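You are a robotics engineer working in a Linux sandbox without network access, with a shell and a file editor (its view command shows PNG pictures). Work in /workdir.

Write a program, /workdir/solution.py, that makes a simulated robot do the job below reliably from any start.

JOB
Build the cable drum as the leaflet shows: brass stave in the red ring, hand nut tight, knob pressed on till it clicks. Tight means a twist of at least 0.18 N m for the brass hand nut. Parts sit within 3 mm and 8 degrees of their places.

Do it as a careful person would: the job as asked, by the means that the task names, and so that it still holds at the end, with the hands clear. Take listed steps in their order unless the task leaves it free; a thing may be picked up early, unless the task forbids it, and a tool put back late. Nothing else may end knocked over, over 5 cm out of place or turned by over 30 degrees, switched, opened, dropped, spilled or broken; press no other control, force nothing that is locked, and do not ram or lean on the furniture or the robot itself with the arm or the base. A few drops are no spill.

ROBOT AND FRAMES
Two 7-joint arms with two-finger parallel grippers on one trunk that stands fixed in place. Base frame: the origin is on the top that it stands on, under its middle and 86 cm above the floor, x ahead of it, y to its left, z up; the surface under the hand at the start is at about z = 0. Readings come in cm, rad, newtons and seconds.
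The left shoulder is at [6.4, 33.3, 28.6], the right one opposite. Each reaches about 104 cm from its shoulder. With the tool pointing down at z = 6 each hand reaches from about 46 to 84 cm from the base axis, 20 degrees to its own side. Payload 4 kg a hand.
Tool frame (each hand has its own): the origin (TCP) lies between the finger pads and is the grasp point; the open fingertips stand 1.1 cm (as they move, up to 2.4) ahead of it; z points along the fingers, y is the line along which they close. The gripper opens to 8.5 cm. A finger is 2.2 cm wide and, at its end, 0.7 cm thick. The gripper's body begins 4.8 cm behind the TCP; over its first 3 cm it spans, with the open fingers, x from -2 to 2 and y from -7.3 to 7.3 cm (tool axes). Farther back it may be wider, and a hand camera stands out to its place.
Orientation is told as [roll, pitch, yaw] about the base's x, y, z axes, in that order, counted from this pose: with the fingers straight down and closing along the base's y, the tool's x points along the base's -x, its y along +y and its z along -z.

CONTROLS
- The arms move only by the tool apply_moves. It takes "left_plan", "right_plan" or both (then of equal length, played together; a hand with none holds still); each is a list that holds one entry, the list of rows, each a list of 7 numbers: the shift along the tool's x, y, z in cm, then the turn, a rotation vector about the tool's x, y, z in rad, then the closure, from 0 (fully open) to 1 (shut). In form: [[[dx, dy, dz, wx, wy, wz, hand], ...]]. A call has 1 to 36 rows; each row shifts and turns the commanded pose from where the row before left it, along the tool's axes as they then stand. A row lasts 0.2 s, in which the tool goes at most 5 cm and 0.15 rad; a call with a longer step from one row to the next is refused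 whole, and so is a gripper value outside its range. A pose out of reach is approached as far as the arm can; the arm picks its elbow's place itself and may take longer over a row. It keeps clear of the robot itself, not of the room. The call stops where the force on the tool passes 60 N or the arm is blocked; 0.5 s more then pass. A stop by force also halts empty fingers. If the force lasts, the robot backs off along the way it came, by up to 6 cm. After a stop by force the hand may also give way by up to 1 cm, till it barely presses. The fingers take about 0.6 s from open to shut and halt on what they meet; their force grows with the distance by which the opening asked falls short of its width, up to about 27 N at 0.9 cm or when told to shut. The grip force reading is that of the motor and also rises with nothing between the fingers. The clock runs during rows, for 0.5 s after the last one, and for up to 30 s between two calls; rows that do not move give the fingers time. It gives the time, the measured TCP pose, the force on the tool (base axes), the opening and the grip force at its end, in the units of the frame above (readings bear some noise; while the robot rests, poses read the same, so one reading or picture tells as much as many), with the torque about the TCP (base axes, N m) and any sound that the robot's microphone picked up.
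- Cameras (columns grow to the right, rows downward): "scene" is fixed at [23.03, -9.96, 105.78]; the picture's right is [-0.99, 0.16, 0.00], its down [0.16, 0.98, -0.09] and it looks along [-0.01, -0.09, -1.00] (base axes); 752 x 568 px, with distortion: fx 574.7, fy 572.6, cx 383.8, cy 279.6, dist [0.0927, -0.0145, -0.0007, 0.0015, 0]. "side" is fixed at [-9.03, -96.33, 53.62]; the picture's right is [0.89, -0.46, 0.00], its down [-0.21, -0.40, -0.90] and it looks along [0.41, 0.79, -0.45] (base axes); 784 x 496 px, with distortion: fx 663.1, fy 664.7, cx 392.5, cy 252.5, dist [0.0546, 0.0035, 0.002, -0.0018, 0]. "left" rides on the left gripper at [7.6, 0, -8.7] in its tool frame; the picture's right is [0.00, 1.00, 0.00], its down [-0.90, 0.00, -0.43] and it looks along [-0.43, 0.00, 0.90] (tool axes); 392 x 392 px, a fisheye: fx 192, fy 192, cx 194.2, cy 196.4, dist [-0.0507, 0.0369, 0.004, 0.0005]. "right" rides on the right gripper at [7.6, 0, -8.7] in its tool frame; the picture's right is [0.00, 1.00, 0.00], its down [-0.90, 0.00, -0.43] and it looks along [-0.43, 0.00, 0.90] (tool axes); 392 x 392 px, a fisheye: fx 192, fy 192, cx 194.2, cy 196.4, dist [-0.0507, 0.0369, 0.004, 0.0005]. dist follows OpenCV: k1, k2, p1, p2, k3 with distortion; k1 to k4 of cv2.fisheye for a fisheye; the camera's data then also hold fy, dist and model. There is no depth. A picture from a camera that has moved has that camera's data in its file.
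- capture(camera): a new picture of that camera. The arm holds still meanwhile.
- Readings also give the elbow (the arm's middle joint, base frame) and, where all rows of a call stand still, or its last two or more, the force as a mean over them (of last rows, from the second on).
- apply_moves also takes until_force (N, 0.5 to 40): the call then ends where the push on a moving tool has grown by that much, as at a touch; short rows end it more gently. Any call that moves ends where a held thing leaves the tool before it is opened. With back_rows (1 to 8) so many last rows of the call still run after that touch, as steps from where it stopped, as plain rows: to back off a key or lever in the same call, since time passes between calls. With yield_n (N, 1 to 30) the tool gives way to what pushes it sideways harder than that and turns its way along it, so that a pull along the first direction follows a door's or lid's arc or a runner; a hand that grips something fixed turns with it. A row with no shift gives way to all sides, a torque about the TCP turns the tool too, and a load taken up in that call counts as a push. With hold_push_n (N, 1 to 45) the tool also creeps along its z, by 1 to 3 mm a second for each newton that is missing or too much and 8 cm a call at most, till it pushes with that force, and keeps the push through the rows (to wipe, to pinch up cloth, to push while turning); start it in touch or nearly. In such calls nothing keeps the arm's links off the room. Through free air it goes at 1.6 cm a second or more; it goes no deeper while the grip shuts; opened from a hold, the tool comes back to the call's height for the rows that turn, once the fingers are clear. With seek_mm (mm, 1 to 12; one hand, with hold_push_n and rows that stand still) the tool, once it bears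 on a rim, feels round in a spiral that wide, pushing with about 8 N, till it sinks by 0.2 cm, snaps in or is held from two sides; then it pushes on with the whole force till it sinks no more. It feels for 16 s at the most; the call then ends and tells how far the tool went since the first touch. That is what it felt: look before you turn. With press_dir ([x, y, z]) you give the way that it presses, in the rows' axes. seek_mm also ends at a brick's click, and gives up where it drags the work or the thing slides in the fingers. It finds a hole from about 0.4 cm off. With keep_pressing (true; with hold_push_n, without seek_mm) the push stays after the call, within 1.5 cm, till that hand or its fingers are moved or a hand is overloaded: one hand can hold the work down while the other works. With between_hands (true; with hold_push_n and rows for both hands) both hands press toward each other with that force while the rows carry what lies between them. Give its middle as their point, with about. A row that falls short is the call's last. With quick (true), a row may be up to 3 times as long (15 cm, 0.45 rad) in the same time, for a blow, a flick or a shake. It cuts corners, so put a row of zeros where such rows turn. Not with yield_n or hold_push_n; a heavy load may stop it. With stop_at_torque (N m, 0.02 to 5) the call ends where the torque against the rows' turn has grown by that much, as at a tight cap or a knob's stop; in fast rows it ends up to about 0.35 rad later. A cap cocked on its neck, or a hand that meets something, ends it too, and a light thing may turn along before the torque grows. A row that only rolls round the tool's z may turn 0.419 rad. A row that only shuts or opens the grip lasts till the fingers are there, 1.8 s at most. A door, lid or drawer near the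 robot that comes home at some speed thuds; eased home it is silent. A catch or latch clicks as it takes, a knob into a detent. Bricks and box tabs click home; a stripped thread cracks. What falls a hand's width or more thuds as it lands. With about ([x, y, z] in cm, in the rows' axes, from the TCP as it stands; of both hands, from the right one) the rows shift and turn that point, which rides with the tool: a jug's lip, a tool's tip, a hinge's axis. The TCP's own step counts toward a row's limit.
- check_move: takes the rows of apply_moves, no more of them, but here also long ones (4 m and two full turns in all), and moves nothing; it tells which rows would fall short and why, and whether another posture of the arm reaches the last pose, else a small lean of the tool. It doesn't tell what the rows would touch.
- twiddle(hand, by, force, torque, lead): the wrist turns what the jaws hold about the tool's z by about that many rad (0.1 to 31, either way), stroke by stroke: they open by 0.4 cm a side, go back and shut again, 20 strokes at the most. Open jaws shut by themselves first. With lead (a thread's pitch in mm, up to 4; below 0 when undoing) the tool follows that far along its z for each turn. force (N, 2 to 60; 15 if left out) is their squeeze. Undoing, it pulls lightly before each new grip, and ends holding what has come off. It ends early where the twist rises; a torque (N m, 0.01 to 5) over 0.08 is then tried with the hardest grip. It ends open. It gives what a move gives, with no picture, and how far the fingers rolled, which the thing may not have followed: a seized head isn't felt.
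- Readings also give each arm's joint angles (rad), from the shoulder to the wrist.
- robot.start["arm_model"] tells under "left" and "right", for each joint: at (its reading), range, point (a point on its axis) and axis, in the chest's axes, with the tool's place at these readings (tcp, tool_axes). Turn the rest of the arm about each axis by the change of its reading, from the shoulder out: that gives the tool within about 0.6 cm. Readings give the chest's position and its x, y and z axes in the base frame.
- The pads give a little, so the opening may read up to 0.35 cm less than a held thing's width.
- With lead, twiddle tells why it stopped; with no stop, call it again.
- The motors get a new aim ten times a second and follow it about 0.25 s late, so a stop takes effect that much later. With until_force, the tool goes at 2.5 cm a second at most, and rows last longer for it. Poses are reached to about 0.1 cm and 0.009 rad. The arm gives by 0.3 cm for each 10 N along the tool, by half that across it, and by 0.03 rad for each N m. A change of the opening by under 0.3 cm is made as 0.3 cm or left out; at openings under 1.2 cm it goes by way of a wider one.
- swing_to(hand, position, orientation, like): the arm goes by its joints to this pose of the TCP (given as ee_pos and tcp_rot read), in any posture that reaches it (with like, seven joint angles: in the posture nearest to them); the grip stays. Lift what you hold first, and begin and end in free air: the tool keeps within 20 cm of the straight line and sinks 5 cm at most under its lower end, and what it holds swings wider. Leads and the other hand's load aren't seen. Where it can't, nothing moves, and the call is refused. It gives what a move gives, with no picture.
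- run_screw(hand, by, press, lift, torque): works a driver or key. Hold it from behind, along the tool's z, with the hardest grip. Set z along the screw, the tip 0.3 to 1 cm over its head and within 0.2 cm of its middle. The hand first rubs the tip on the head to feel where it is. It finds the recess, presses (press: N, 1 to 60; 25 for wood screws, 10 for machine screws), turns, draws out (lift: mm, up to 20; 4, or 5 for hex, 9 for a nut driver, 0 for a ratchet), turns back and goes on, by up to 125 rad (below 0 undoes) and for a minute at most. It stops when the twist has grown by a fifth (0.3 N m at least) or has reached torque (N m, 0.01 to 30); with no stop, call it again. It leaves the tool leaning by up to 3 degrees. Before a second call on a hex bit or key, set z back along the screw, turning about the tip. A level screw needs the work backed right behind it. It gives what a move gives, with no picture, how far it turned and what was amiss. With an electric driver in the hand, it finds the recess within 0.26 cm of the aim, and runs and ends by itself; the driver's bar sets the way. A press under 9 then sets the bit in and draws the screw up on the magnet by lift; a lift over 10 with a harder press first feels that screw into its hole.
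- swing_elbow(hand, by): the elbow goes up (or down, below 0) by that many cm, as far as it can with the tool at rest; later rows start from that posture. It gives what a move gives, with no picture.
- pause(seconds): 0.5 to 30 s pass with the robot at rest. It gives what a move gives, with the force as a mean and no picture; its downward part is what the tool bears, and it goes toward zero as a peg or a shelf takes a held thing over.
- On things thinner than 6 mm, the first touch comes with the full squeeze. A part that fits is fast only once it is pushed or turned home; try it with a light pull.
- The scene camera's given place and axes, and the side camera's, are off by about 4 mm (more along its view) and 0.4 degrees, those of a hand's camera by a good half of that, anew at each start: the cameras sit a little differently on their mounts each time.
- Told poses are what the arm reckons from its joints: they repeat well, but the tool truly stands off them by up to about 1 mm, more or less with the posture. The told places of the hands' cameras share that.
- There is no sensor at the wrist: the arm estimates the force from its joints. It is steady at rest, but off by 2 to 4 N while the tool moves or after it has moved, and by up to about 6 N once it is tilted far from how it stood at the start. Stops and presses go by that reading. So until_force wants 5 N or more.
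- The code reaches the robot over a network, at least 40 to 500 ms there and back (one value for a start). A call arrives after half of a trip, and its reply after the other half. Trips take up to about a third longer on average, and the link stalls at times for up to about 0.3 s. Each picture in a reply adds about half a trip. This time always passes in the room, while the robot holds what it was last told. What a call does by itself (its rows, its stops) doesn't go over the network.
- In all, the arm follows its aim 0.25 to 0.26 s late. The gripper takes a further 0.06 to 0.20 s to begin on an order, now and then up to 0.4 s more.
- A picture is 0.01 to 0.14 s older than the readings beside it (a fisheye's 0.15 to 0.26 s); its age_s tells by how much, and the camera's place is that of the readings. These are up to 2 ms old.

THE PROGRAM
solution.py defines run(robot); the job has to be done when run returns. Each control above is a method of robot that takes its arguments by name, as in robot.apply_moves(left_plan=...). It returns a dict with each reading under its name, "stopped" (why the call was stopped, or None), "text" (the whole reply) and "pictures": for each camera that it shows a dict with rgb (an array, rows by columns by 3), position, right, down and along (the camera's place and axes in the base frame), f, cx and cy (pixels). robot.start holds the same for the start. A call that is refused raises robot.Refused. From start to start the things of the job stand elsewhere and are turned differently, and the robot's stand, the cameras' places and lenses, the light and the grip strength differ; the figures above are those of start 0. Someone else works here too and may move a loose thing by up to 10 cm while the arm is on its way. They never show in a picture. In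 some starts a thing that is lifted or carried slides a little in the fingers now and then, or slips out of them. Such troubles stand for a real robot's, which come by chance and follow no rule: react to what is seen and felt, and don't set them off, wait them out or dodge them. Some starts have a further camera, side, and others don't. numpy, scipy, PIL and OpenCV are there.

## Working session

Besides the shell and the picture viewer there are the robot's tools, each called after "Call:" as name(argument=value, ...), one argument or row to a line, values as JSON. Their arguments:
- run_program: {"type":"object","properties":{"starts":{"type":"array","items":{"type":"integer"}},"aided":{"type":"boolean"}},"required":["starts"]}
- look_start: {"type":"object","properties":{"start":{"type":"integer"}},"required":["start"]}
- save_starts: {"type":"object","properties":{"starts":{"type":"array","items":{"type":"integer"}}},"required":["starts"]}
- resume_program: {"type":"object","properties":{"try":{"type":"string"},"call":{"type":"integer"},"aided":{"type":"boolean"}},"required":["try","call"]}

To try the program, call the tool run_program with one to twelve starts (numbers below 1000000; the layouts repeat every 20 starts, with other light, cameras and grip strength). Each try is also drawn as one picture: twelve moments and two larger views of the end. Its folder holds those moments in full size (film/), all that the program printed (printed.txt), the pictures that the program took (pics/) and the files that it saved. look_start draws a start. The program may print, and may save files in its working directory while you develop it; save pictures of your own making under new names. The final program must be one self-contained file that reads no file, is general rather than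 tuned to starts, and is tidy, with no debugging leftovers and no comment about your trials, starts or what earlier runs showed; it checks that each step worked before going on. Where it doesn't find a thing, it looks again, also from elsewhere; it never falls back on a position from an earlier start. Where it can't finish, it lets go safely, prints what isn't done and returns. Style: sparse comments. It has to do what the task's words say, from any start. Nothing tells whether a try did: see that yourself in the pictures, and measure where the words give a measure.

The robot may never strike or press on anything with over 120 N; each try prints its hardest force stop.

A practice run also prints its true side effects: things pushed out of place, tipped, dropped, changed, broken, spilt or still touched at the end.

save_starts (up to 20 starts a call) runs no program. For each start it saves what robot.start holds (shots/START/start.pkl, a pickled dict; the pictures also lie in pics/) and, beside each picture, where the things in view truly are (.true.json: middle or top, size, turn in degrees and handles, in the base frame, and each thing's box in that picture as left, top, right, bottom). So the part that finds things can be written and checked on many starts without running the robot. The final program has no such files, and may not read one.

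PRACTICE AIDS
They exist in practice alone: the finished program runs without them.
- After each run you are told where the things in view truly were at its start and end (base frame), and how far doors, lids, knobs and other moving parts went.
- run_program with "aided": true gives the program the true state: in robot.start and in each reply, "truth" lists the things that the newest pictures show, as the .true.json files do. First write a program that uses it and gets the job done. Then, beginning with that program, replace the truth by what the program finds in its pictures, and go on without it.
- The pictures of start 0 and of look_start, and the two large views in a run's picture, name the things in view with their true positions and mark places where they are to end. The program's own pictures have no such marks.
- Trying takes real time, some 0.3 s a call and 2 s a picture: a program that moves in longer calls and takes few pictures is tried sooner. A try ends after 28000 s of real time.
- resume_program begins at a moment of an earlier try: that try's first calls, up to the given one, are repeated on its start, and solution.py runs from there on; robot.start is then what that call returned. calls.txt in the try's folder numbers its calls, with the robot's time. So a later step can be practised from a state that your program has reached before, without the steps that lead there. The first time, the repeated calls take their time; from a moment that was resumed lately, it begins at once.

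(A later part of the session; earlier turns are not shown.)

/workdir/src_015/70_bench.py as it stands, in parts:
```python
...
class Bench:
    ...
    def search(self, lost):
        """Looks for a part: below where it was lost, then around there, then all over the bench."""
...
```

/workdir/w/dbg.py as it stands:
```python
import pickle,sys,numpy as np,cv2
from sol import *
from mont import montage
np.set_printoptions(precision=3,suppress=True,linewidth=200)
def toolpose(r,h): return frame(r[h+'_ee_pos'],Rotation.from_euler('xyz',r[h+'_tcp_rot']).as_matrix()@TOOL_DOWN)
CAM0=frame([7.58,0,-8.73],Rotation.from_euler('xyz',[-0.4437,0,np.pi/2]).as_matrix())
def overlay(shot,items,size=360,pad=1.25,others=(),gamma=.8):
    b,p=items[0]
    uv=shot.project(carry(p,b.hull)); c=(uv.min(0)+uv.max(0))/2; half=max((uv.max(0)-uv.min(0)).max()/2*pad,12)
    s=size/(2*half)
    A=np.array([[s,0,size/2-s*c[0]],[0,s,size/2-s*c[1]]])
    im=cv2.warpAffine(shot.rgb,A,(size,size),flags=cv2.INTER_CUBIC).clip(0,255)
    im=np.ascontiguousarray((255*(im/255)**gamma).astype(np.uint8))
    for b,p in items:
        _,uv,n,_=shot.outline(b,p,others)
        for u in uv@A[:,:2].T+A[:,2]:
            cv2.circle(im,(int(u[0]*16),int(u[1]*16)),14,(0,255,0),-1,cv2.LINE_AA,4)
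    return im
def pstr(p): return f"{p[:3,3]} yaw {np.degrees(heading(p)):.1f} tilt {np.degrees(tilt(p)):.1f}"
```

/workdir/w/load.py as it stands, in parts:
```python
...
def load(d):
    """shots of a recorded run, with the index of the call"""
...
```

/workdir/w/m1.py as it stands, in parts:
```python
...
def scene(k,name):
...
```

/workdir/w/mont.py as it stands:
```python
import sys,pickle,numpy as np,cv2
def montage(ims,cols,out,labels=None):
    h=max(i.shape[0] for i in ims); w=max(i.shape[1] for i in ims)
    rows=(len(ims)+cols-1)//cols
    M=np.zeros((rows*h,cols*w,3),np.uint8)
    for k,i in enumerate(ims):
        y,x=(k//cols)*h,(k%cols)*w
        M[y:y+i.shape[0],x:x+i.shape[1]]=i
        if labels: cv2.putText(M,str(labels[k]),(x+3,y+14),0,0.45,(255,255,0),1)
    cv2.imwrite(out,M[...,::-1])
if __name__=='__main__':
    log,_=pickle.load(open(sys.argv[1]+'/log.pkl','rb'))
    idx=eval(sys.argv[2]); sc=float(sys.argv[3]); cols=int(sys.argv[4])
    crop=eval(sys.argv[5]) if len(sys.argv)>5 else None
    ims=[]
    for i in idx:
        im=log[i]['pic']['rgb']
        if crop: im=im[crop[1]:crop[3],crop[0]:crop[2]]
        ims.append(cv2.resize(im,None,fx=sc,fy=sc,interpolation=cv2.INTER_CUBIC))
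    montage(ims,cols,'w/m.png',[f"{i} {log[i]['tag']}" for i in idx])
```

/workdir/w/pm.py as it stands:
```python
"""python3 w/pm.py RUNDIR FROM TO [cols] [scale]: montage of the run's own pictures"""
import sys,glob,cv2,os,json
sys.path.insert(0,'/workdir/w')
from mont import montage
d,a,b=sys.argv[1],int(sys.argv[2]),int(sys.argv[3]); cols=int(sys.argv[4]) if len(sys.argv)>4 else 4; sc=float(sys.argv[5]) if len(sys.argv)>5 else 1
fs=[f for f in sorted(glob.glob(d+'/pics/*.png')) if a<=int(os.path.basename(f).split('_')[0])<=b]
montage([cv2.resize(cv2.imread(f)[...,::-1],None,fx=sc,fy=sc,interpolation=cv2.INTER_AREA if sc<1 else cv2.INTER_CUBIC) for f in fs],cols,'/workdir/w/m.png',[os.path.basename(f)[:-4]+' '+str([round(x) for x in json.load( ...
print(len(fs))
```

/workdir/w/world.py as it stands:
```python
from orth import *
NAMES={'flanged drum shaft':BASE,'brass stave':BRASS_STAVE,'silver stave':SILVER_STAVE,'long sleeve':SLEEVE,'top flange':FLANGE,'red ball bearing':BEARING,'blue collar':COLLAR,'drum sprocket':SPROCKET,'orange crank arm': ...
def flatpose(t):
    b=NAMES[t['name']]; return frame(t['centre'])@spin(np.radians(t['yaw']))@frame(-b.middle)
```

View /workdir/w/m.png

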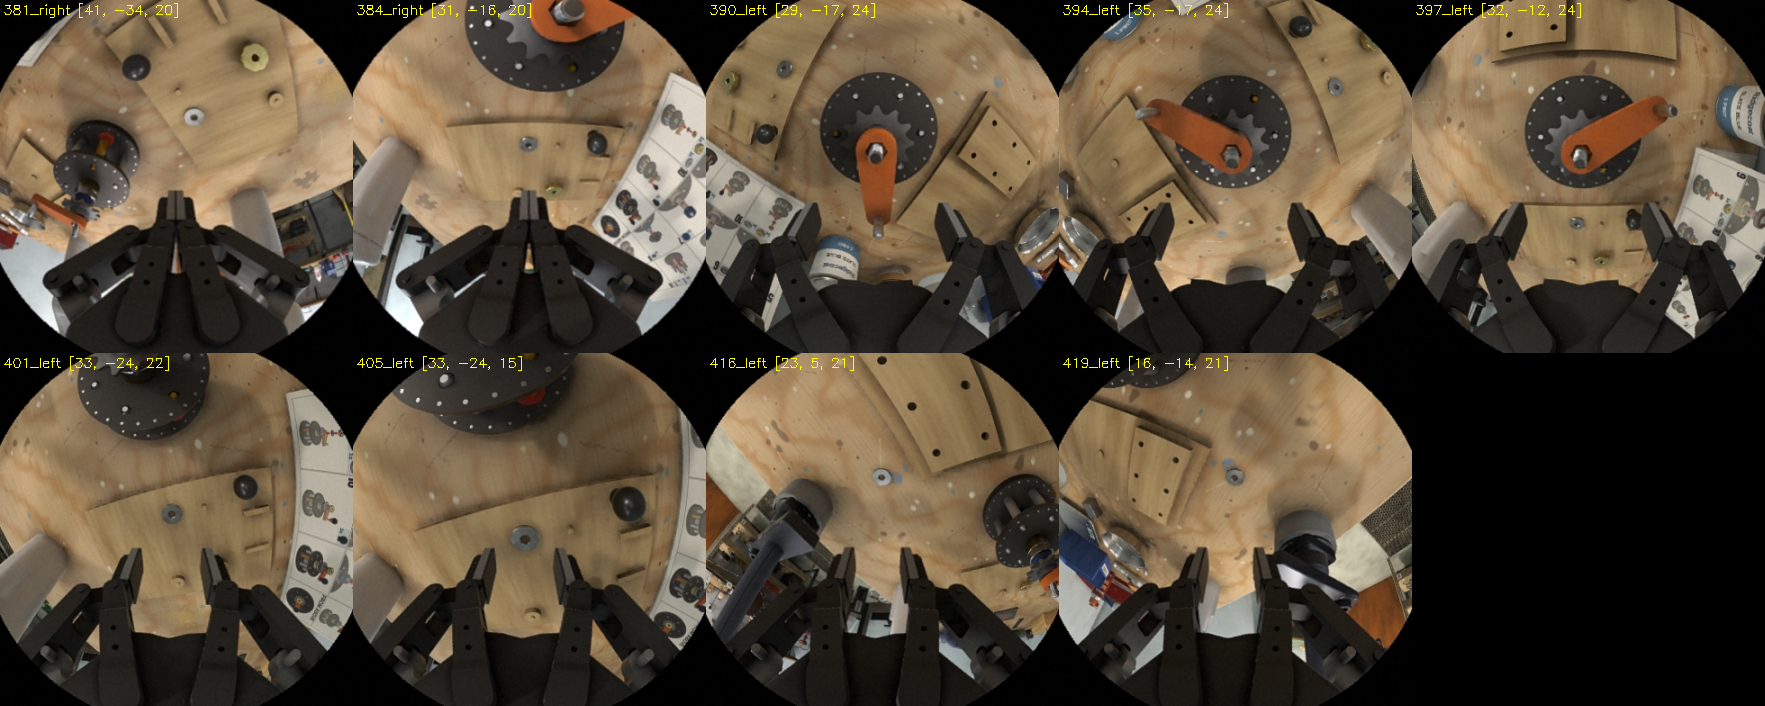

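```bash
cd /workdir; ls runs/015_start68/pics | grep png | tail -50 | tr '\n' ' '; python3 w/pm.py runs/015_start68 478 530 5 0.9
```

```text
365_left.png 368_left.png 376_left.png 379_left.png 385_left.png 389_left.png 392_left.png 400_left.png 403_left.png 409_left.png 413_left.png 421_left.png 430_left.png 438_left.png 456_left.png 462_left.png 466_left.png 470_left.png 473_left.png 481_left.png 485_left.png 489_left.png 492_left.png 496_left.png 499_left.png 502_left.png 505_left.png 509_left.png 512_left.png 516_left.png 519_left.png 522_left.png 525_left.png 529_left.png 532_left.png 535_left.png 538_left.png 542_left.png 545_left.png 548_left.png 553_left.png 556_left.png 559_left.png 562_left.png 565_left.png 568_left.png 572_left.png 576_left.png 579_left.png 582_left.png 15
```

View /workdir/w/m.png

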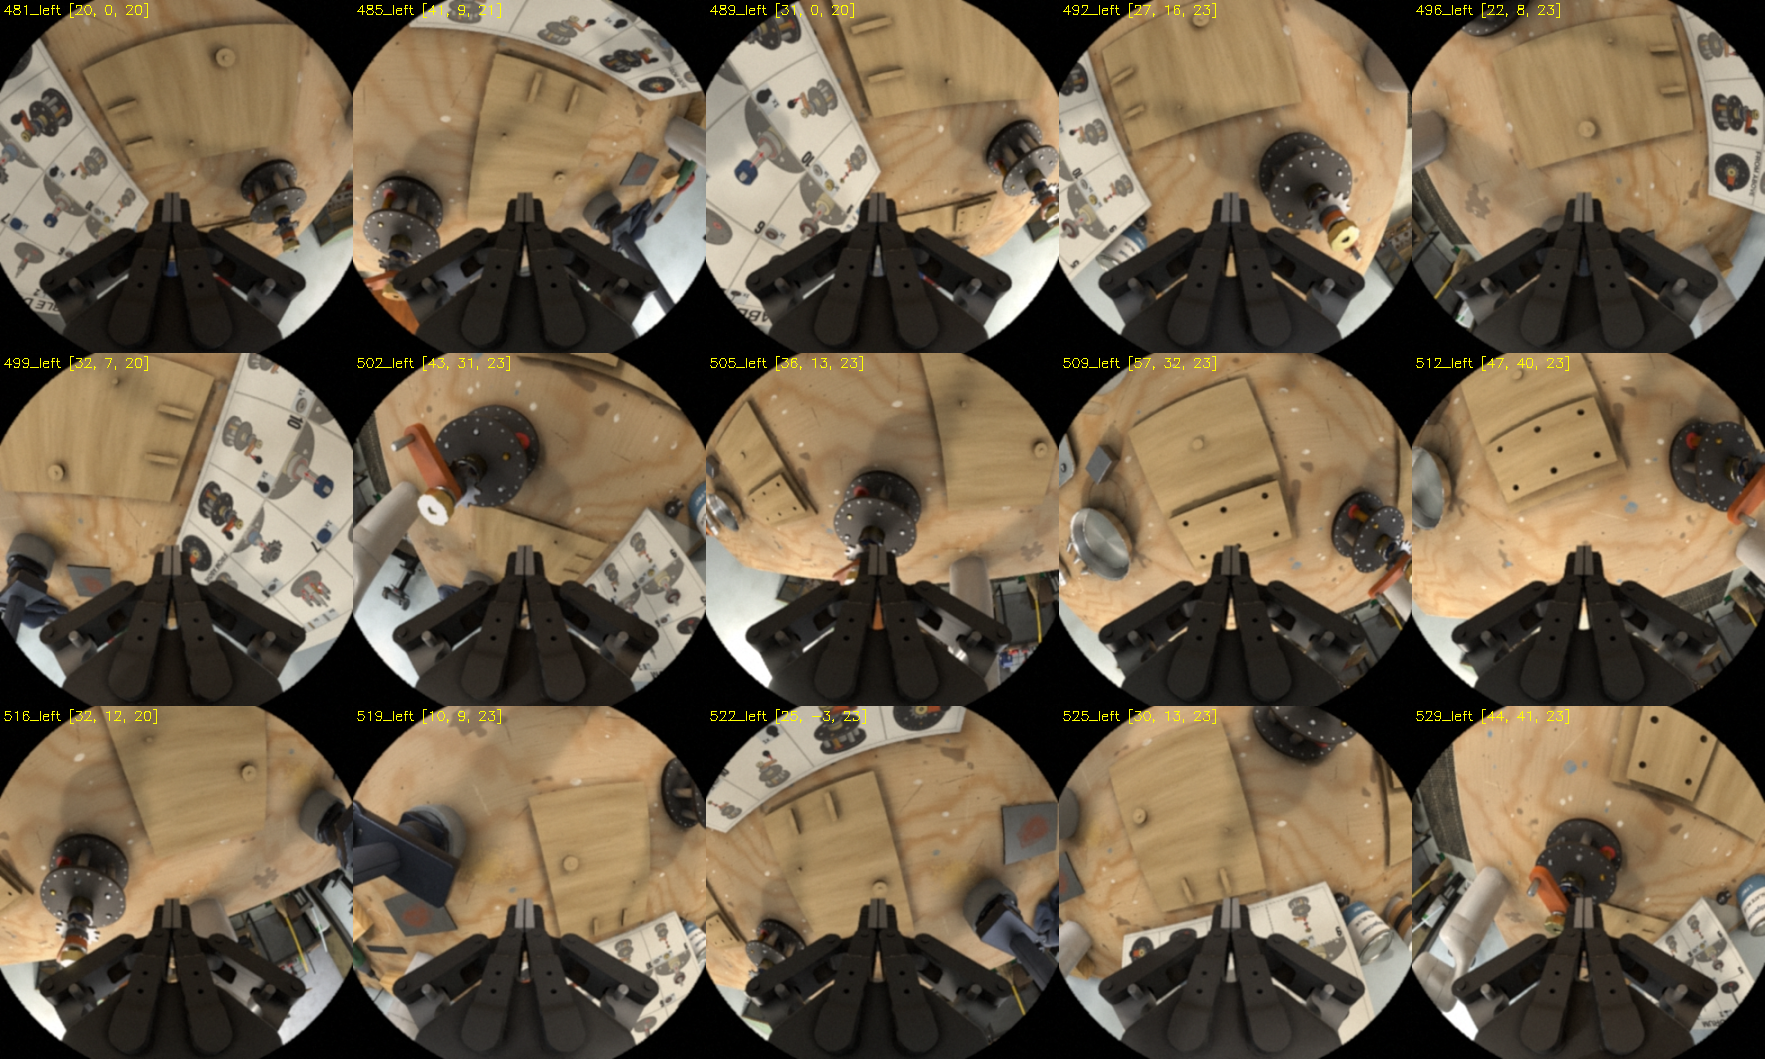

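```bash
cd /workdir; python3 - <<'E'
import glob,re,numpy as np,collections
D=collections.defaultdict(list)
for f in sorted(glob.glob('runs/01[234]_*/dev.txt')):
    for l in open(f):
        m=re.search(r'FOUND (\D+) \[(.*?)\] from \[(.*?)\]',l)
        if m:
            a,b=(np.array(m[i].split(),float) for i in (2,3))
            if b[2]>4.6: D[m[1]].append((round(float(np.hypot(*(a-b)[:2]))),round(float(b[2]))))
for k,v in D.items(): print(k,sorted(v))
E
grep -h "IMPASSE" runs/013_*/printed.txt; for s in 63 67 71; do echo $s; awk '{ if (NR>1 && $2-p>14) printf "%s(%d) ", $1, $2-p; p=$2 }' runs/015_start$s/calls.txt; echo; done
```

```text
bearing [(0, 9), (0, 11), (1, 8), (5, 15)]
hand nut [(0, 14), (4, 8)]
collar [(0, 11), (1, 5), (1, 10)]
knob [(0, 10), (1, 15), (1, 15), (3, 11), (4, 15), (6, 15), (7, 6), (7, 8), (7, 15), (8, 15), (9, 14), (12, 14), (13, 14), (14, 14), (22, 15), (29, 15)]
silver stave [(0, 7), (0, 7), (0, 8), (0, 8), (0, 10), (0, 10), (0, 10), (0, 10), (0, 10), (0, 11), (0, 14), (0, 17), (1, 5), (1, 11), (1, 15), (4, 14), (5, 12), (7, 10), (7, 11)]
brass stave [(0, 8), (0, 14), (0, 14)]
crank arm [(0, 6), (1, 11), (2, 12), (4, 8), (8, 14)]
sleeve [(0, 10), (0, 13), (0, 19), (4, 13), (4, 14)]
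top flange [(0, 9), (0, 9), (0, 10), (0, 15), (1, 18)]
sprocket [(0, 7), (0, 8), (0, 10)]
washer [(0, 6), (0, 11), (0, 11)]
[477] IMPASSE neither hand can take the knob
[646] IMPASSE neither hand can take the crank arm
[253] IMPASSE the silver stave is not in sight
[736] IMPASSE neither hand can take the knob
[533] IMPASSE neither hand can take the knob
[321] IMPASSE neither hand can take the top flange
[630] IMPASSE the drum is not in sight
[289] IMPASSE neither hand can take the silver stave
[413] IMPASSE the brass stave is not in sight
[236] IMPASSE neither hand can take the silver stave
[374] IMPASSE the silver stave is not in sight
[427] IMPASSE neither hand can take the top flange
[738] IMPASSE neither hand can take the knob
[674] IMPASSE there is no place to lay the silver stave down
63
31(31) 281(33) 462(71) 470(62) 478(21) 
67
31(31) 430(70) 438(60) 446(38) 
71
31(31) 47(34) 58(25) 70(31) 82(30) 213(31) 237(14) 505(61) 513(61) 521(37) 
```

```bash
cd /workdir; cat w/room.py; cat w/snap.py w/sn.py w/m1.py; ls snaps | tr '\n' ' '; python3 - <<'E'
import json,glob
t=json.load(open(glob.glob('/workdir/shots/0/pics/*scene.true.json')[0]))
print(type(t)); T=t if isinstance(t,list) else t.get('things',t)
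print([x['name'] for x in T])
E
```

```text
from dbg import *
def start(s): return pickle.load(open(f'shots/{s}/start.pkl','rb'))
def room(s): return np.eye(4) if s%20 in(0,7,11) else inverse(frame([20,-60,0])@spin(np.pi/4))
def shot(s,c):
    st=start(s);p=st['pictures'][c]
    return Shot(p,Mount(inverse(room(s))@camera_pose(p)))
def ray(sh,uv):
    from scipy.optimize import least_squares
    f=lambda a: sh.project(carry(sh.pose,np.r_[a,1.]))-uv
    a=least_squares(f,[0,0]).x
    return sh.eye,unit(sh.pose[:3,:3]@np.r_[a,1])
def tri(obs):
    A=np.zeros((3,3));b=np.zeros(3);R=[ray(shot(s,c),np.array(uv,float)) for s,c,uv in obs]
    for o,d in R: M=np.eye(3)-np.outer(d,d);A+=M;b+=M@o
    p=np.linalg.solve(A,b); return p,[round(np.linalg.norm(np.cross(p-o,d)),2) for o,d in R]
def onz(s,c,uv,z=0):
    o,d=ray(shot(s,c),np.array(uv,float)); return o+d*(z-o[2])/d[2]
import json,glob
def truth(s):
    T={}
    for f in glob.glob(f'shots/{s%20}/pics/*.true.json'):
        for t in json.load(open(f))['things']: T[(t['name'],tuple(t['centre']))]=t
    return list(T.values())
def arms(st):
    chest=frame(st['chest position'],np.array(st['chest axes']).T)
    return {h:Arm(st['arm_model'][h],chest) for h in HANDS}
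def blockers(A,r,cam):
    out=[]
    for h in HANDS:
        T=toolpose(r,h); P=jaw_pieces(round(r[h+'_finger_gap'],1))+([] if cam==h else [WRIST])
        out+=[np.column_stack([placed(T,b),b[:,3]]) for b in P]
        if cam!=h:
            L=np.column_stack([A[h].limbs(np.array(r[h+'_joint angles'])),LIMB_RADII]); out+=[L[:5],L[4:]]
    return out
def start_shots(s):
    st=start(s);A=arms(st)
    return {c:Shot(p,Mount(camera_pose(p)),blockers=blockers(A,st,c)) for c,p in st['pictures'].items()}
"""python3 w/snap.py RUN START CALL... : replays with the sources of that run and saves the world model at the given calls"""
import sys,pickle,glob,numpy as np,importlib,os
run,start,calls=sys.argv[1],sys.argv[2],sorted(map(int,sys.argv[3:]))
extra=open(f'/workdir/src_{run}/extra.txt').read()
src=''.join(open(f).read() for f in sorted(glob.glob(f'/workdir/src_{run}/*.py')))+'\n\n'+extra
name=f'snap_{run}_{os.getpid()}'; open(f'/tmp/{name}.py','w').write(src); sys.path.insert(0,'/tmp'); S=importlib.import_module(name)
class End(BaseException): pass
def state(j,n):
    T=lambda t:t and (t.body.name,t.pose)
    return dict(start=R.start,readings=j.link.readings,leaflet=j.leaflet,base=j.base.pose,seated=list(seated),trays=[T(t) for t in j.trays],loose=[T(t) for t in j.loose],lost=T(j.lost),
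      hand=j.hand.side,worker=j.worker.side,mounts=[h.mount.pose for h in j.hands],load=T(j.hand.load),shots=[(c,p,r) for c,p,r in pics],nsurvey=len(j.shots),truth=S._D.R.truth)
seated=[]; pics=[]
ois=S.Job.on_its_seat
def f(s,step):
    r=ois(s,step)
    if r: seated.append(S.STEPS.index(step))
    return r
S.Job.on_its_seat=f
class Replay:
    class Refused(Exception): pass
    def __init__(s,d): s.start,s.log=pickle.load(open(d+'/rec.pkl','rb')); s.i=0
    def __getattr__(s,name):
        def f(**kw):
            if calls and s.i>=calls[0]:
                pickle.dump(state(S._D.job,s.i),open(f'/workdir/snaps/{run}_{start}_{calls.pop(0)}.pkl','wb'))
            if not calls or s.i>=len(s.log) or s.log[s.i][0]!=name: raise End(f'at {s.i}: asked {name}')
            o=s.log[s.i][2]; s.i+=1
            if isinstance(o,str): raise s.Refused(o)
            if name=='capture': pics.append((s.i,kw['camera'],(o['pictures'][kw['camera']],{k:v for k,v in S._D.job.link.readings.items() if k not in('pictures',)},o.get('truth'))))
            return o
        return f
S._D.quiet=True; R=Replay(f'/workdir/runs/{run}_start{start}')
try: S.run(R)
except End as e: print(start,'end',e)
"""from sn import * ; j,Z=snap('013_33_236') : a Job of the current sources in the saved state"""
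import sys,pickle,glob,subprocess,time
subprocess.run([sys.executable,'/workdir/w/build.py']); sys.path.insert(0,'/workdir/w')
import sol; from sol import *
np.set_printoptions(precision=2,suppress=True,linewidth=200)
BODIES={b.name:b for b in vars(sol).values() if isinstance(b,Body) and b not in (FULL_RACK,FULL_POST)}
TRUE={'flanged drum shaft':BASE,'brass stave':BRASS_STAVE,'silver stave':SILVER_STAVE,'long sleeve':SLEEVE,'top flange':FLANGE,'red ball bearing':BEARING,'blue collar':COLLAR,'drum sprocket':SPROCKET,'orange crank arm':CRANK,'thick washer':WASHER,'brass hand nut':NUT,'black crank knob':KNOB}
class R:
    Refused=Exception
    def __init__(s,st): s.start=st
def snap(name):
    Z=pickle.load(open(f'/workdir/snaps/{name}.pkl','rb')); j=Job(R(Z['start'])); T=lambda t:t and Thing(BODIES[t[0]],t[1])
    j.set_room(Z['leaflet']); body=BASE
    for i in Z['seated']: body=body.joined(STEPS[i].body,STEPS[i].seat[:3,3])
    j.base=Thing(body,Z['base']); j.trays=[T(t) for t in Z['trays']]; j.loose=[T(t) for t in Z['loose']]; j.lost=T(Z['lost'])
    j.hand=j.hands[HANDS.index(Z['hand'])]; j.worker=j.hands[HANDS.index(Z['worker'])]
    for h,m in zip(j.hands,Z['mounts']): h.mount.pose=m
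    j.hand.load=T(Z['load']); by={}
    for call,cam,(pic,readings,truth) in Z['shots']:
        j.link.readings=readings; by[call]=j.shot(cam,pic); by[call].truth=truth
    j.link.readings=Z['readings']; j.shots=list(by.values())[:9]; j.by=by
    return j,Z
def show(shots,things,at,half=6,size=300,out='pics/v.png'):
    ims=[]
    for sh in shots:
        cc=sh.project(np.array(at,float)); k=size/2/(half*sh.focal[0]/np.linalg.norm(sh.eye-at))
        A=np.array([[k,0,size/2-k*cc[0]],[0,k,size/2-k*cc[1]]]); im=np.ascontiguousarray(cv2.warpAffine(sh.rgb,A,(size,size),flags=cv2.INTER_CUBIC))
        for t,c in zip(things,[(0,255,0),(255,0,255),(0,255,255)]*9):
            for u in sh.outline(t.body,t.pose)[1]*k+A[:,2]: cv2.circle(im,tuple(int(x) for x in u),0,c,-1)
        ims.append(im)
    im=np.hstack(ims)
    if out: cv2.imwrite(out,im[...,::-1])
    return im
# random resting places of a dropped part: can it be taken?
import subprocess,sys; subprocess.run([sys.executable,'w/build.py'])
from t9 import *
import sol
def rest(body,pose,things):
    things=[t for t in things if t.distance(carry(pose,body.middle)+EZ)<body.reach+2]
    best=None
    for p in np.radians(np.arange(-30,31,3)):
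        ax=np.cross(EZ,pose[:3,2]) if tilt(pose)>.5 else pose[:3,1]; mid=carry(pose,body.middle); P=frame(mid,turn(unit(ax)*p))@frame(-mid)@pose
        pts=carry(P,np.vstack([body.hull,body.skin[0]])[::2]); zs=np.arange(0,2.6,.05)-pts[:,2].min()
        ok=clearance(things,pts[None]+zs[:,None,None]*EZ,0.,limit=.1,floor=-9)>0
        if not ok[-1]: return None
        z=zs[len(ok)-np.argmin(ok[::-1])] if not ok.all() else zs[0]
        if best is None or z<best[0]-1e-6: best=z,raised(P,z),p
    return best[1] if abs(best[2])<.5 else None
def scene(k,name):
    rng=np.random.default_rng(k); s=k%20; m,b=setup(s); b.__class__=Fake; B.append(b); b.line=''; m.r['stopped']=None
    n=int(rng.integers(1,7)) if name=='stave' else [x.body.name for x in STEPS].index(name)
    for st in STEPS[:n]:
        b.loose.remove([t for t in b.loose if t.body is st.body][0]); b.on_its_seat(st)
    st=STEPS[n]; src=[t for t in b.loose if t.body is st.body][0]; b.loose.remove(src)
    while True:
        u=max(rng.uniform(-1,1.1),0); at=src.middle*(1-u)+carry(b.base.pose@st.seat,np.zeros(3))*u+rng.normal(0,4.5,3); at[2]=0
        tl=np.radians({KNOB:104,SLEEVE:90,COLLAR:90*rng.integers(2),NUT:rng.choice([0,90,180])}.get(st.body,90 if st.body.height>4 else 0))
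        pose=frame(at)@spin(rng.uniform(0,6.3))@frame(rot=turn(EY*tl))@frame(-st.body.middle)
        pose=rest(st.body,pose,b.known()+b.room)
        if pose is not None: break
    part=Thing(st.body,pose); b.t=time.time(); b.loose.insert(0,part); return m,b,st,part
def one(k):
    m,b,st,part=scene(k,sys.argv[1]); t0=time.time(); res='-'
    if plan_to_seat(b.hand,b.around_part(part),b.base,st,part,[]): res='seat'
    else:
        spots=b.free_spots(st.body)
        for h in (b.worker,b.other(b.worker)):
            p=plan_to_move(h,b.around_part(part,h),b.base,part,spots,[])
            if p: res=f'move{p.grip.width:.1f}'+'*'*(h is not b.worker); break
        else:
            if hasattr(sol,'plan_to_push') and any(plan_to_push(h,b.around_part(part,h),part,spots,[]) for h in b.hands): res='push'
    r=np.hypot(*(part.middle-b.base.middle)[:2])
    if 1: print(k,res,'r %.1f z %.1f tilt %.0f'%(r,part.middle[2],np.degrees(tilt(part.pose))),'n',STEPS.index(st),[t.body.name[:9] for t in b.known()+b.room if t is not part and t.distance(carry(part.pose,part.body.hull)).min()<1.5],'%.0fs'%(time.time()-t0),flush=True)
    return res
if __name__=='__main__':
    import collections
    with Pool(2) as p: print(collections.Counter(p.map(one,eval(sys.argv[2]),1)))
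013_24_158.pkl 013_26_321.pkl 013_27_289.pkl 013_27_318.pkl 013_33_236.pkl 013_35_107.pkl 013_36_150.pkl 013_36_66.pkl <class 'dict'>
['flanged drum shaft', 'brass stave', 'silver stave', 'silver stave', 'silver stave', 'silver stave', 'silver stave', 'long sleeve', 'top flange', 'red ball bearing', 'blue collar', 'drum sprocket', 'orange crank arm', 'thick washer', 'brass hand nut', 'black crank knob']
```

```bash
cd /workdir; ls runs/015_start67/pics | grep png | awk -F_ '$1>480' | tr '\n' ' ' | sed 's/_right.png//g; s/_left.png/L/g'; python3 w/pm.py runs/015_start67 515 680 8 0.6
```

```text
481 490 499 519 525 528 533 536 544 547 552 557 562 567 572 578 583 588 593 598 603 608 613 618 623 628 633 639 644 649 654 659 664 671 674 677 680 685 690 696 701 706 711 716 721 726 731 736 741 746 751 756 762 767 772 777 782 793 796 800 803 812 815 821 826 34
```

View /workdir/w/m.png

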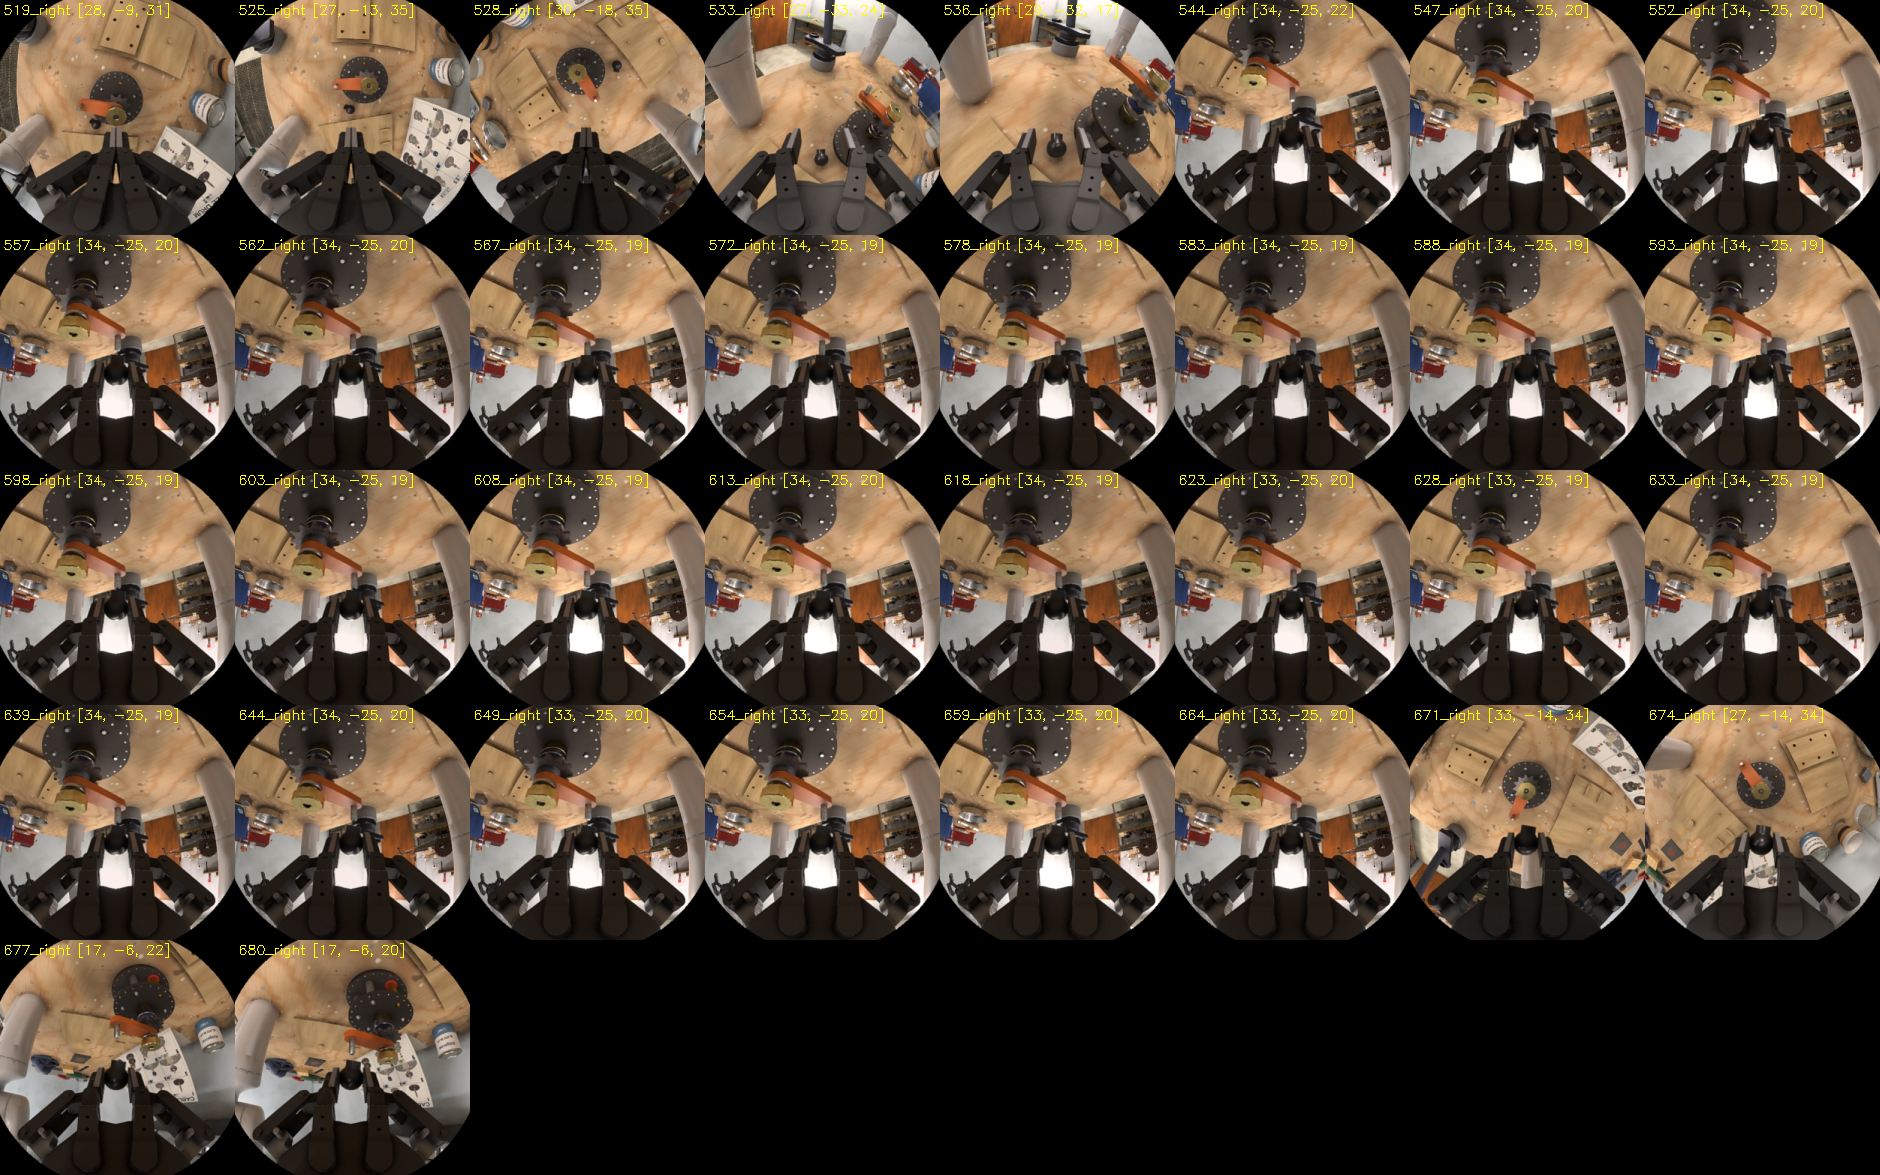

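```bash
cd /workdir; python3 - <<'E'
import cv2,sys,json
sys.path.insert(0,'w')
from mont import montage
ns=[544,547,552,557,583,608,633,664,677,680,685,711,756,782,800,803,812,815]
ims=[cv2.resize(cv2.imread(f'runs/015_start67/pics/{n}_right.png')[130:290,110:270,::-1],None,fx=2,fy=2,interpolation=cv2.INTER_CUBIC) for n in ns]
montage(ims,6,'w/m.png',[f"{n} {json.load(open(f'runs/015_start67/pics/{n}_right.json'))['position']}" for n in ns])
E
```

```text
(no output)
```

View /workdir/w/m.png

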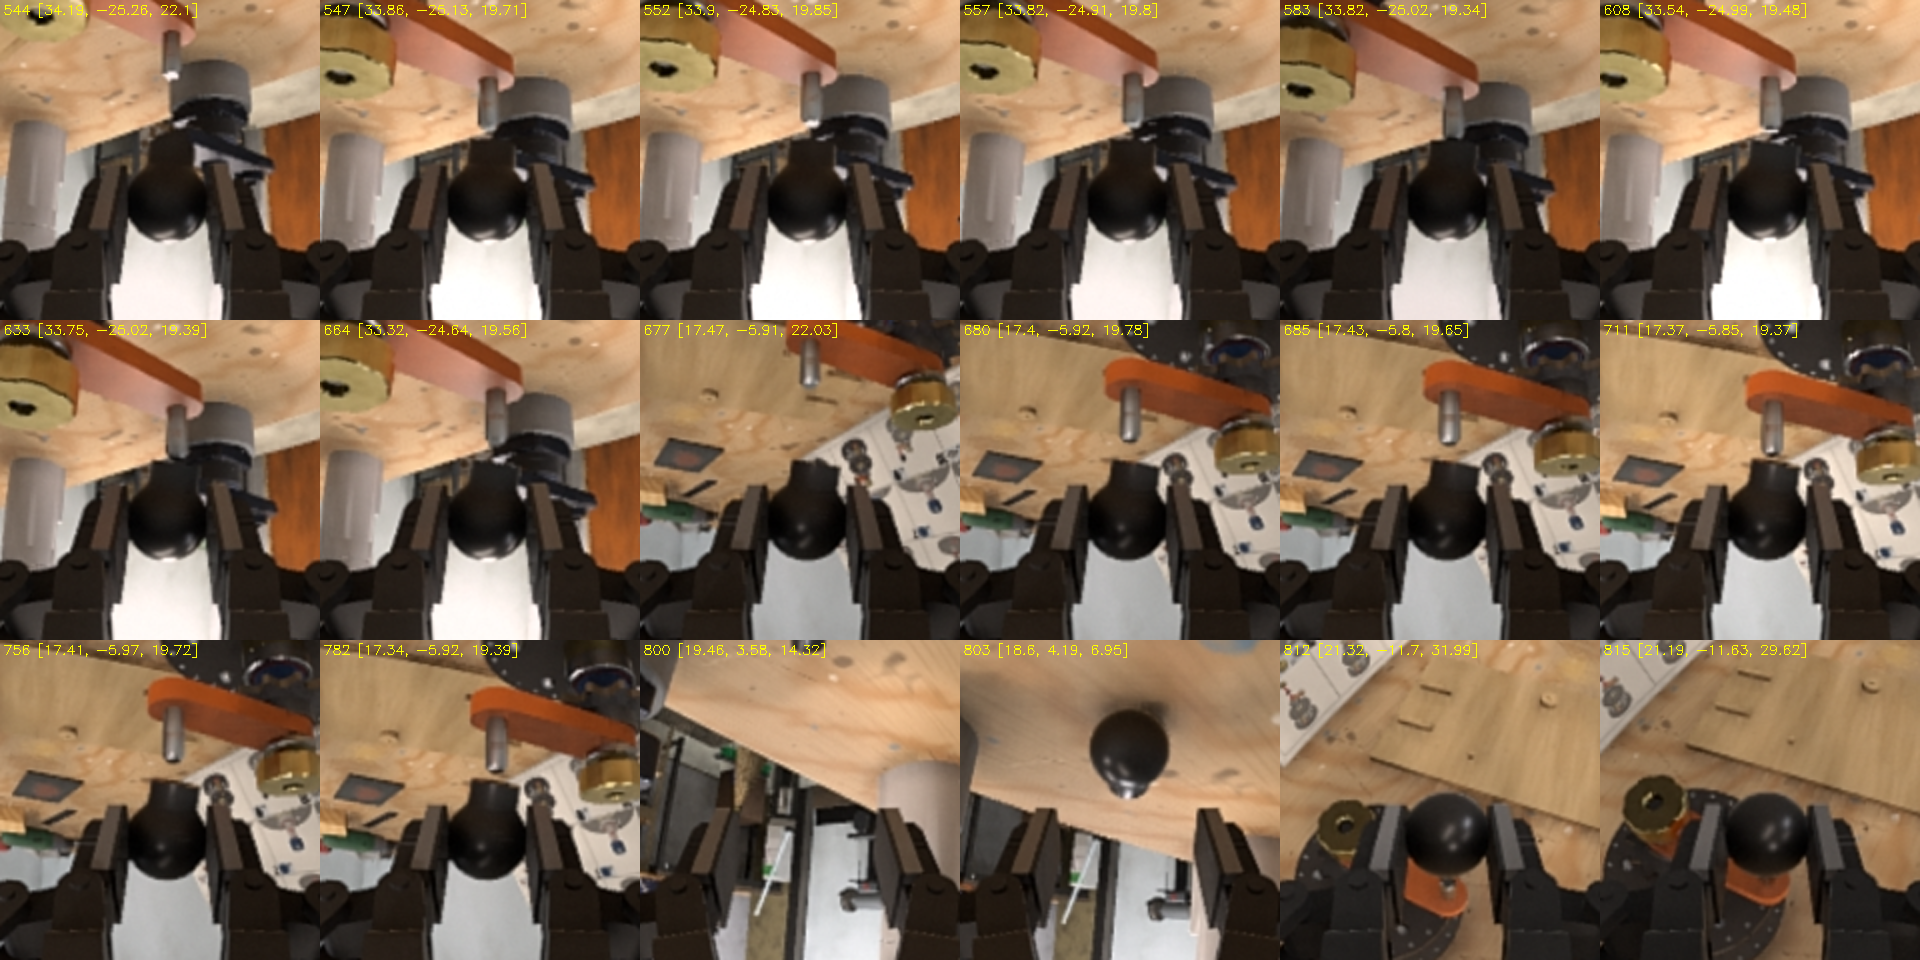

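```bash
cd /workdir; ls runs/015_start63/pics | grep png | awk -F_ '$1>500' | tr '\n' ' ' | sed 's/_right.png/R/g; s/_left.png//g'; python3 - <<'E'
import cv2,sys,json,glob,os
sys.path.insert(0,'w')
from mont import montage
fs=[f for f in sorted(glob.glob('runs/015_start63/pics/*.png')) if int(os.path.basename(f)[:3])>545]
ims=[cv2.resize(cv2.imread(f)[100:300,95:295,::-1],None,fx=1.1,fy=1.1,interpolation=cv2.INTER_CUBIC) for f in fs]
montage(ims,8,'w/m.png',[os.path.basename(f)[:3]+str([round(x) for x in json.load(open(f[:-4]+'.json'))['position']]) for f in fs])
E
cp w/m.png /tmp/m63.png; python3 w/pm.py runs/015_start71 36 125 8 0.56
```

```text
503 507 516 525 533 554 560 563 567 570 579 582 585 590 595 600 605 610 615 620 625 631 636 642 646 16
```

View /tmp/m63.png

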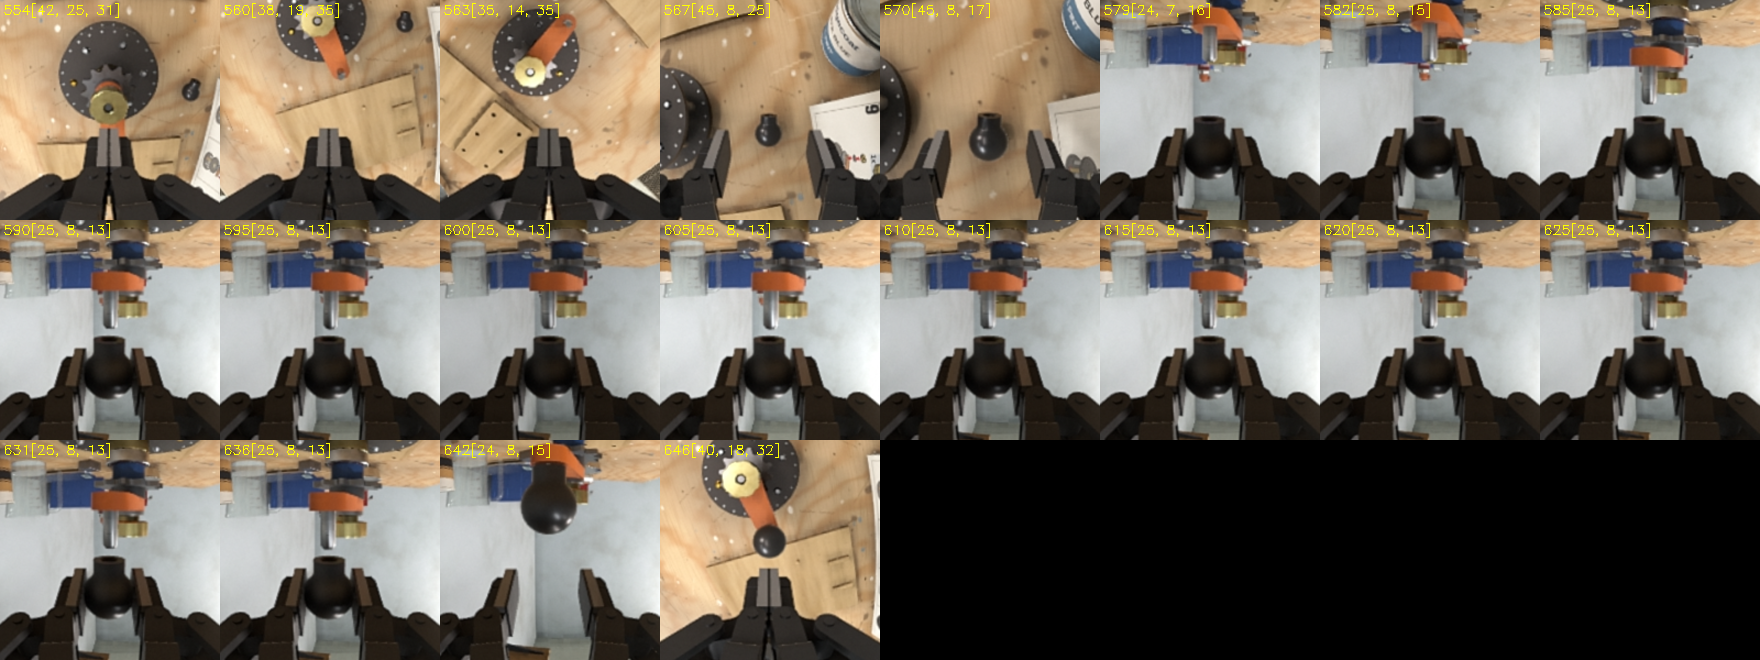

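View /workdir/w/m.png

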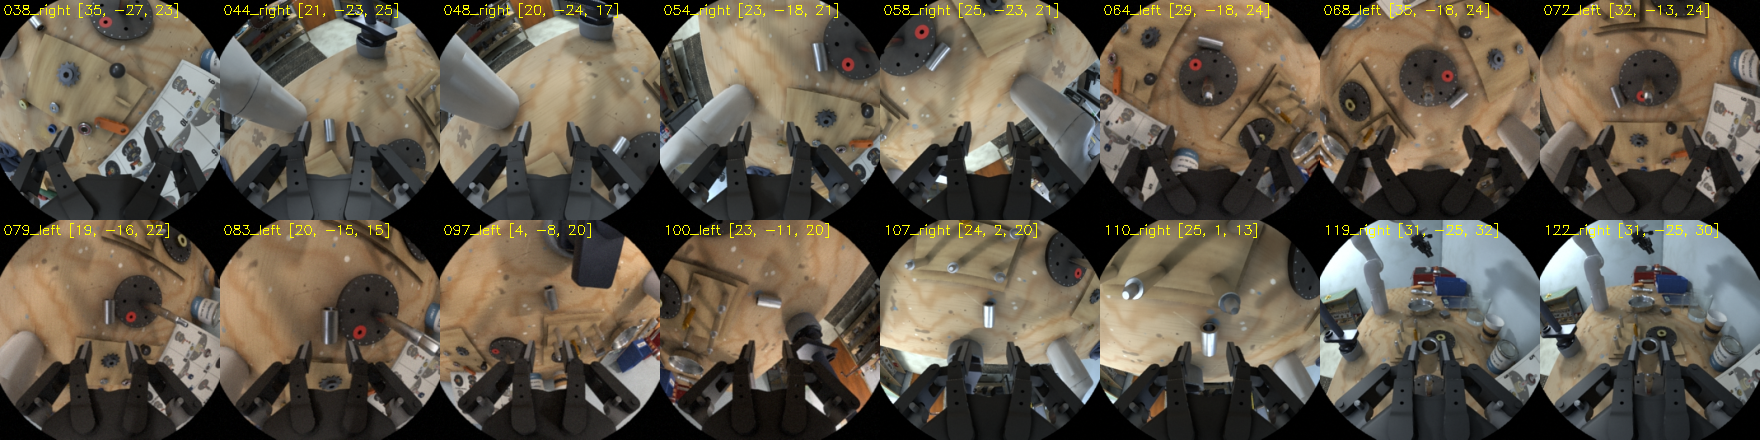

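```bash
cd /workdir; grep -h "^calls" runs/014_*/printed.txt runs/013_*/printed.txt; ls -l --time-style=full-iso runs/015_start*/printed.txt | awk '{print $7,$9}' | cut -c1-60; cat w/t9.py | cut -c1-260
```

```text
calls 480 sim 970.2 real 2227 robot 1948
calls 492 sim 1147.9 real 3457 robot 2244
calls 293 sim 753.1 real 2317 robot 1144
calls 527 sim 1127.8 real 2708 robot 2268
calls 478 sim 980.6 real 2505 robot 2099
calls 466 sim 916.1 real 2307 robot 2072
calls 483 sim 983.2 real 3120 robot 1984
calls 499 sim 998.5 real 2505 robot 2099
calls 474 sim 1004.8 real 3260 robot 2070
calls 505 sim 982.9 real 2890 robot 2090
calls 486 sim 1142.6 real 2691 robot 2353
calls 525 sim 1106.7 real 2861 robot 2175
calls 478 sim 886.1 real 2378 robot 1682
calls 871 sim 1529.9 real 3832 robot 2807
calls 737 sim 1411.8 real 3092 robot 2427
calls 534 sim 1036.5 real 2156 robot 1933
calls 636 sim 1346.9 real 2938 robot 2311
calls 747 sim 1610.5 real 3529 robot 2514
calls 744 sim 1517.1 real 3872 robot 2780
calls 704 sim 1364.2 real 3068 robot 2478
calls 739 sim 1762.8 real 3611 robot 2712
calls 679 sim 991.0 real 2392 robot 1958
03:40:00.376806637 runs/015_start60/printed.txt
02:42:05.304217656 runs/015_start61/printed.txt
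02:42:47.000549188 runs/015_start62/printed.txt
02:41:22.828686168 runs/015_start63/printed.txt
02:42:05.816962675 runs/015_start64/printed.txt
02:41:23.492964576 runs/015_start65/printed.txt
02:42:05.686667561 runs/015_start66/printed.txt
02:42:46.884960831 runs/015_start67/printed.txt
04:48:48.280621257 runs/015_start68/printed.txt
02:42:03.554771442 runs/015_start69/printed.txt
02:42:53.880960517 runs/015_start70/printed.txt
02:41:23.120964593 runs/015_start71/printed.txt
from world import *
from mock import Mock
import time
from multiprocessing import Pool
R=pickle.load(open('w/found.pkl','rb'))
def setup(s):
    st,log,S=load(rundir(s)); m=Mock(s); m.r=dict(S[-1].r); b=Job(m); b.link.readings=m.r
    r=R[s]; b.set_room(r['leaflet']); b.base=Thing(BASE,CAL[s][1]); b.hand=b.worker=min(b.hands,key=lambda h:np.linalg.norm(h.arm.shoulder-b.base.middle))
    b.trays=[Thing(STAVE_TRAY,r['trays'][0]),Thing(SMALL_TRAY,r['trays'][1])]; b.shots=csurvey(s)
    b.loose=[Thing(x,r['trays'][0]@frame(a)) for x,a in RACK]+[Thing(x,r[x.name]) for x in (WASHER,FLANGE,CRANK,COLLAR,BEARING,NUT,SPROCKET,KNOB,SLEEVE) if x.name in r]
    return m,b
class Fake(Job):
    def look(s,camera=None): return type('S',(),dict(carrier=s.hand.pose))
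    def calibrate(s,shots): pass
    def sight_part(s,part,shots): return part
    def sight_drum(s,*a): return True
    def drum_is_gone(s,*a): return False
    def sight_crank(s): s.looks_at(carry(s.base.pose@step_for(CRANK).seat,3*EX),2)
    def nip_up(s,o): return .4
    def touch_top(s,step): Job.touch_top(s,step); s.link.sounds+='snap'; return 0
    def sight_load(s,*a): return 1
    def search(s,lost): body=lost.body; s.line+=f'->{s.lost.middle[:2].round()}t{np.degrees(tilt(s.lost.pose)):.0f}'; return Thing(body,raised(s.lost.pose,-lowest(body,s.lost.pose)))
    def on_its_seat(s,step): s.lost=None; s.seated.append(step); s.base=s.drum_with(s.seated); return True
    def check_staves(s): s.looks_at(s.base.pose[:3,3]+4*EZ,2,SLANT)
    def take(s,part,plan):
        g=plan.grip.poses[plan.turn]; s.line+=f' {part.body.name[:3]}{plan.cost:.0f}/{np.degrees(np.arctan2(g[2,0],-g[2,2])):.0f}'+('*' if s.hand is not s.worker else '')+('~' if np.hypot(*plan.way[5,:2])>2 else '')
        s.link.robot.width=plan.grip.width; Job.take(s,part,plan)
    def recover(s):
        Job.recover(s)
_ti=Trouble.__init__
B=[]
def _t(s,m):
    _ti(s,m)
    if 'no clear way' not in m: B[-1].line+=' !'+m
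Trouble.__init__=_t
import sol; sol.hexagon_agrees=lambda *a:True
def job(s):
    m,b=setup(s); b.__class__=Fake; B.append(b); b.line=f'{s:2d}'; t0=time.time(); m.r['stopped']=None
    try:
        for st in STEPS:
            if len(sys.argv)>2 and st.body in (SILVER_STAVE,BRASS_STAVE): b.loose.remove([t for t in b.loose if t.body is st.body][0]); b.lost=None; b.on_its_seat(st); continue
            b.install(st)
            if st.body is NUT: b.tighten(st)
            if st.body is KNOB: b.press_on(st)
    except Trouble as e: b.line+=f' FAIL {e}'
    print(b.line,f'{time.time()-t0:.0f}s sim {m.t:.0f}',flush=True)
if __name__=='__main__':
    ss=eval(sys.argv[1]) if len(sys.argv)>1 else range(20)
    with Pool(2) as p: p.map(job,ss,1)
```

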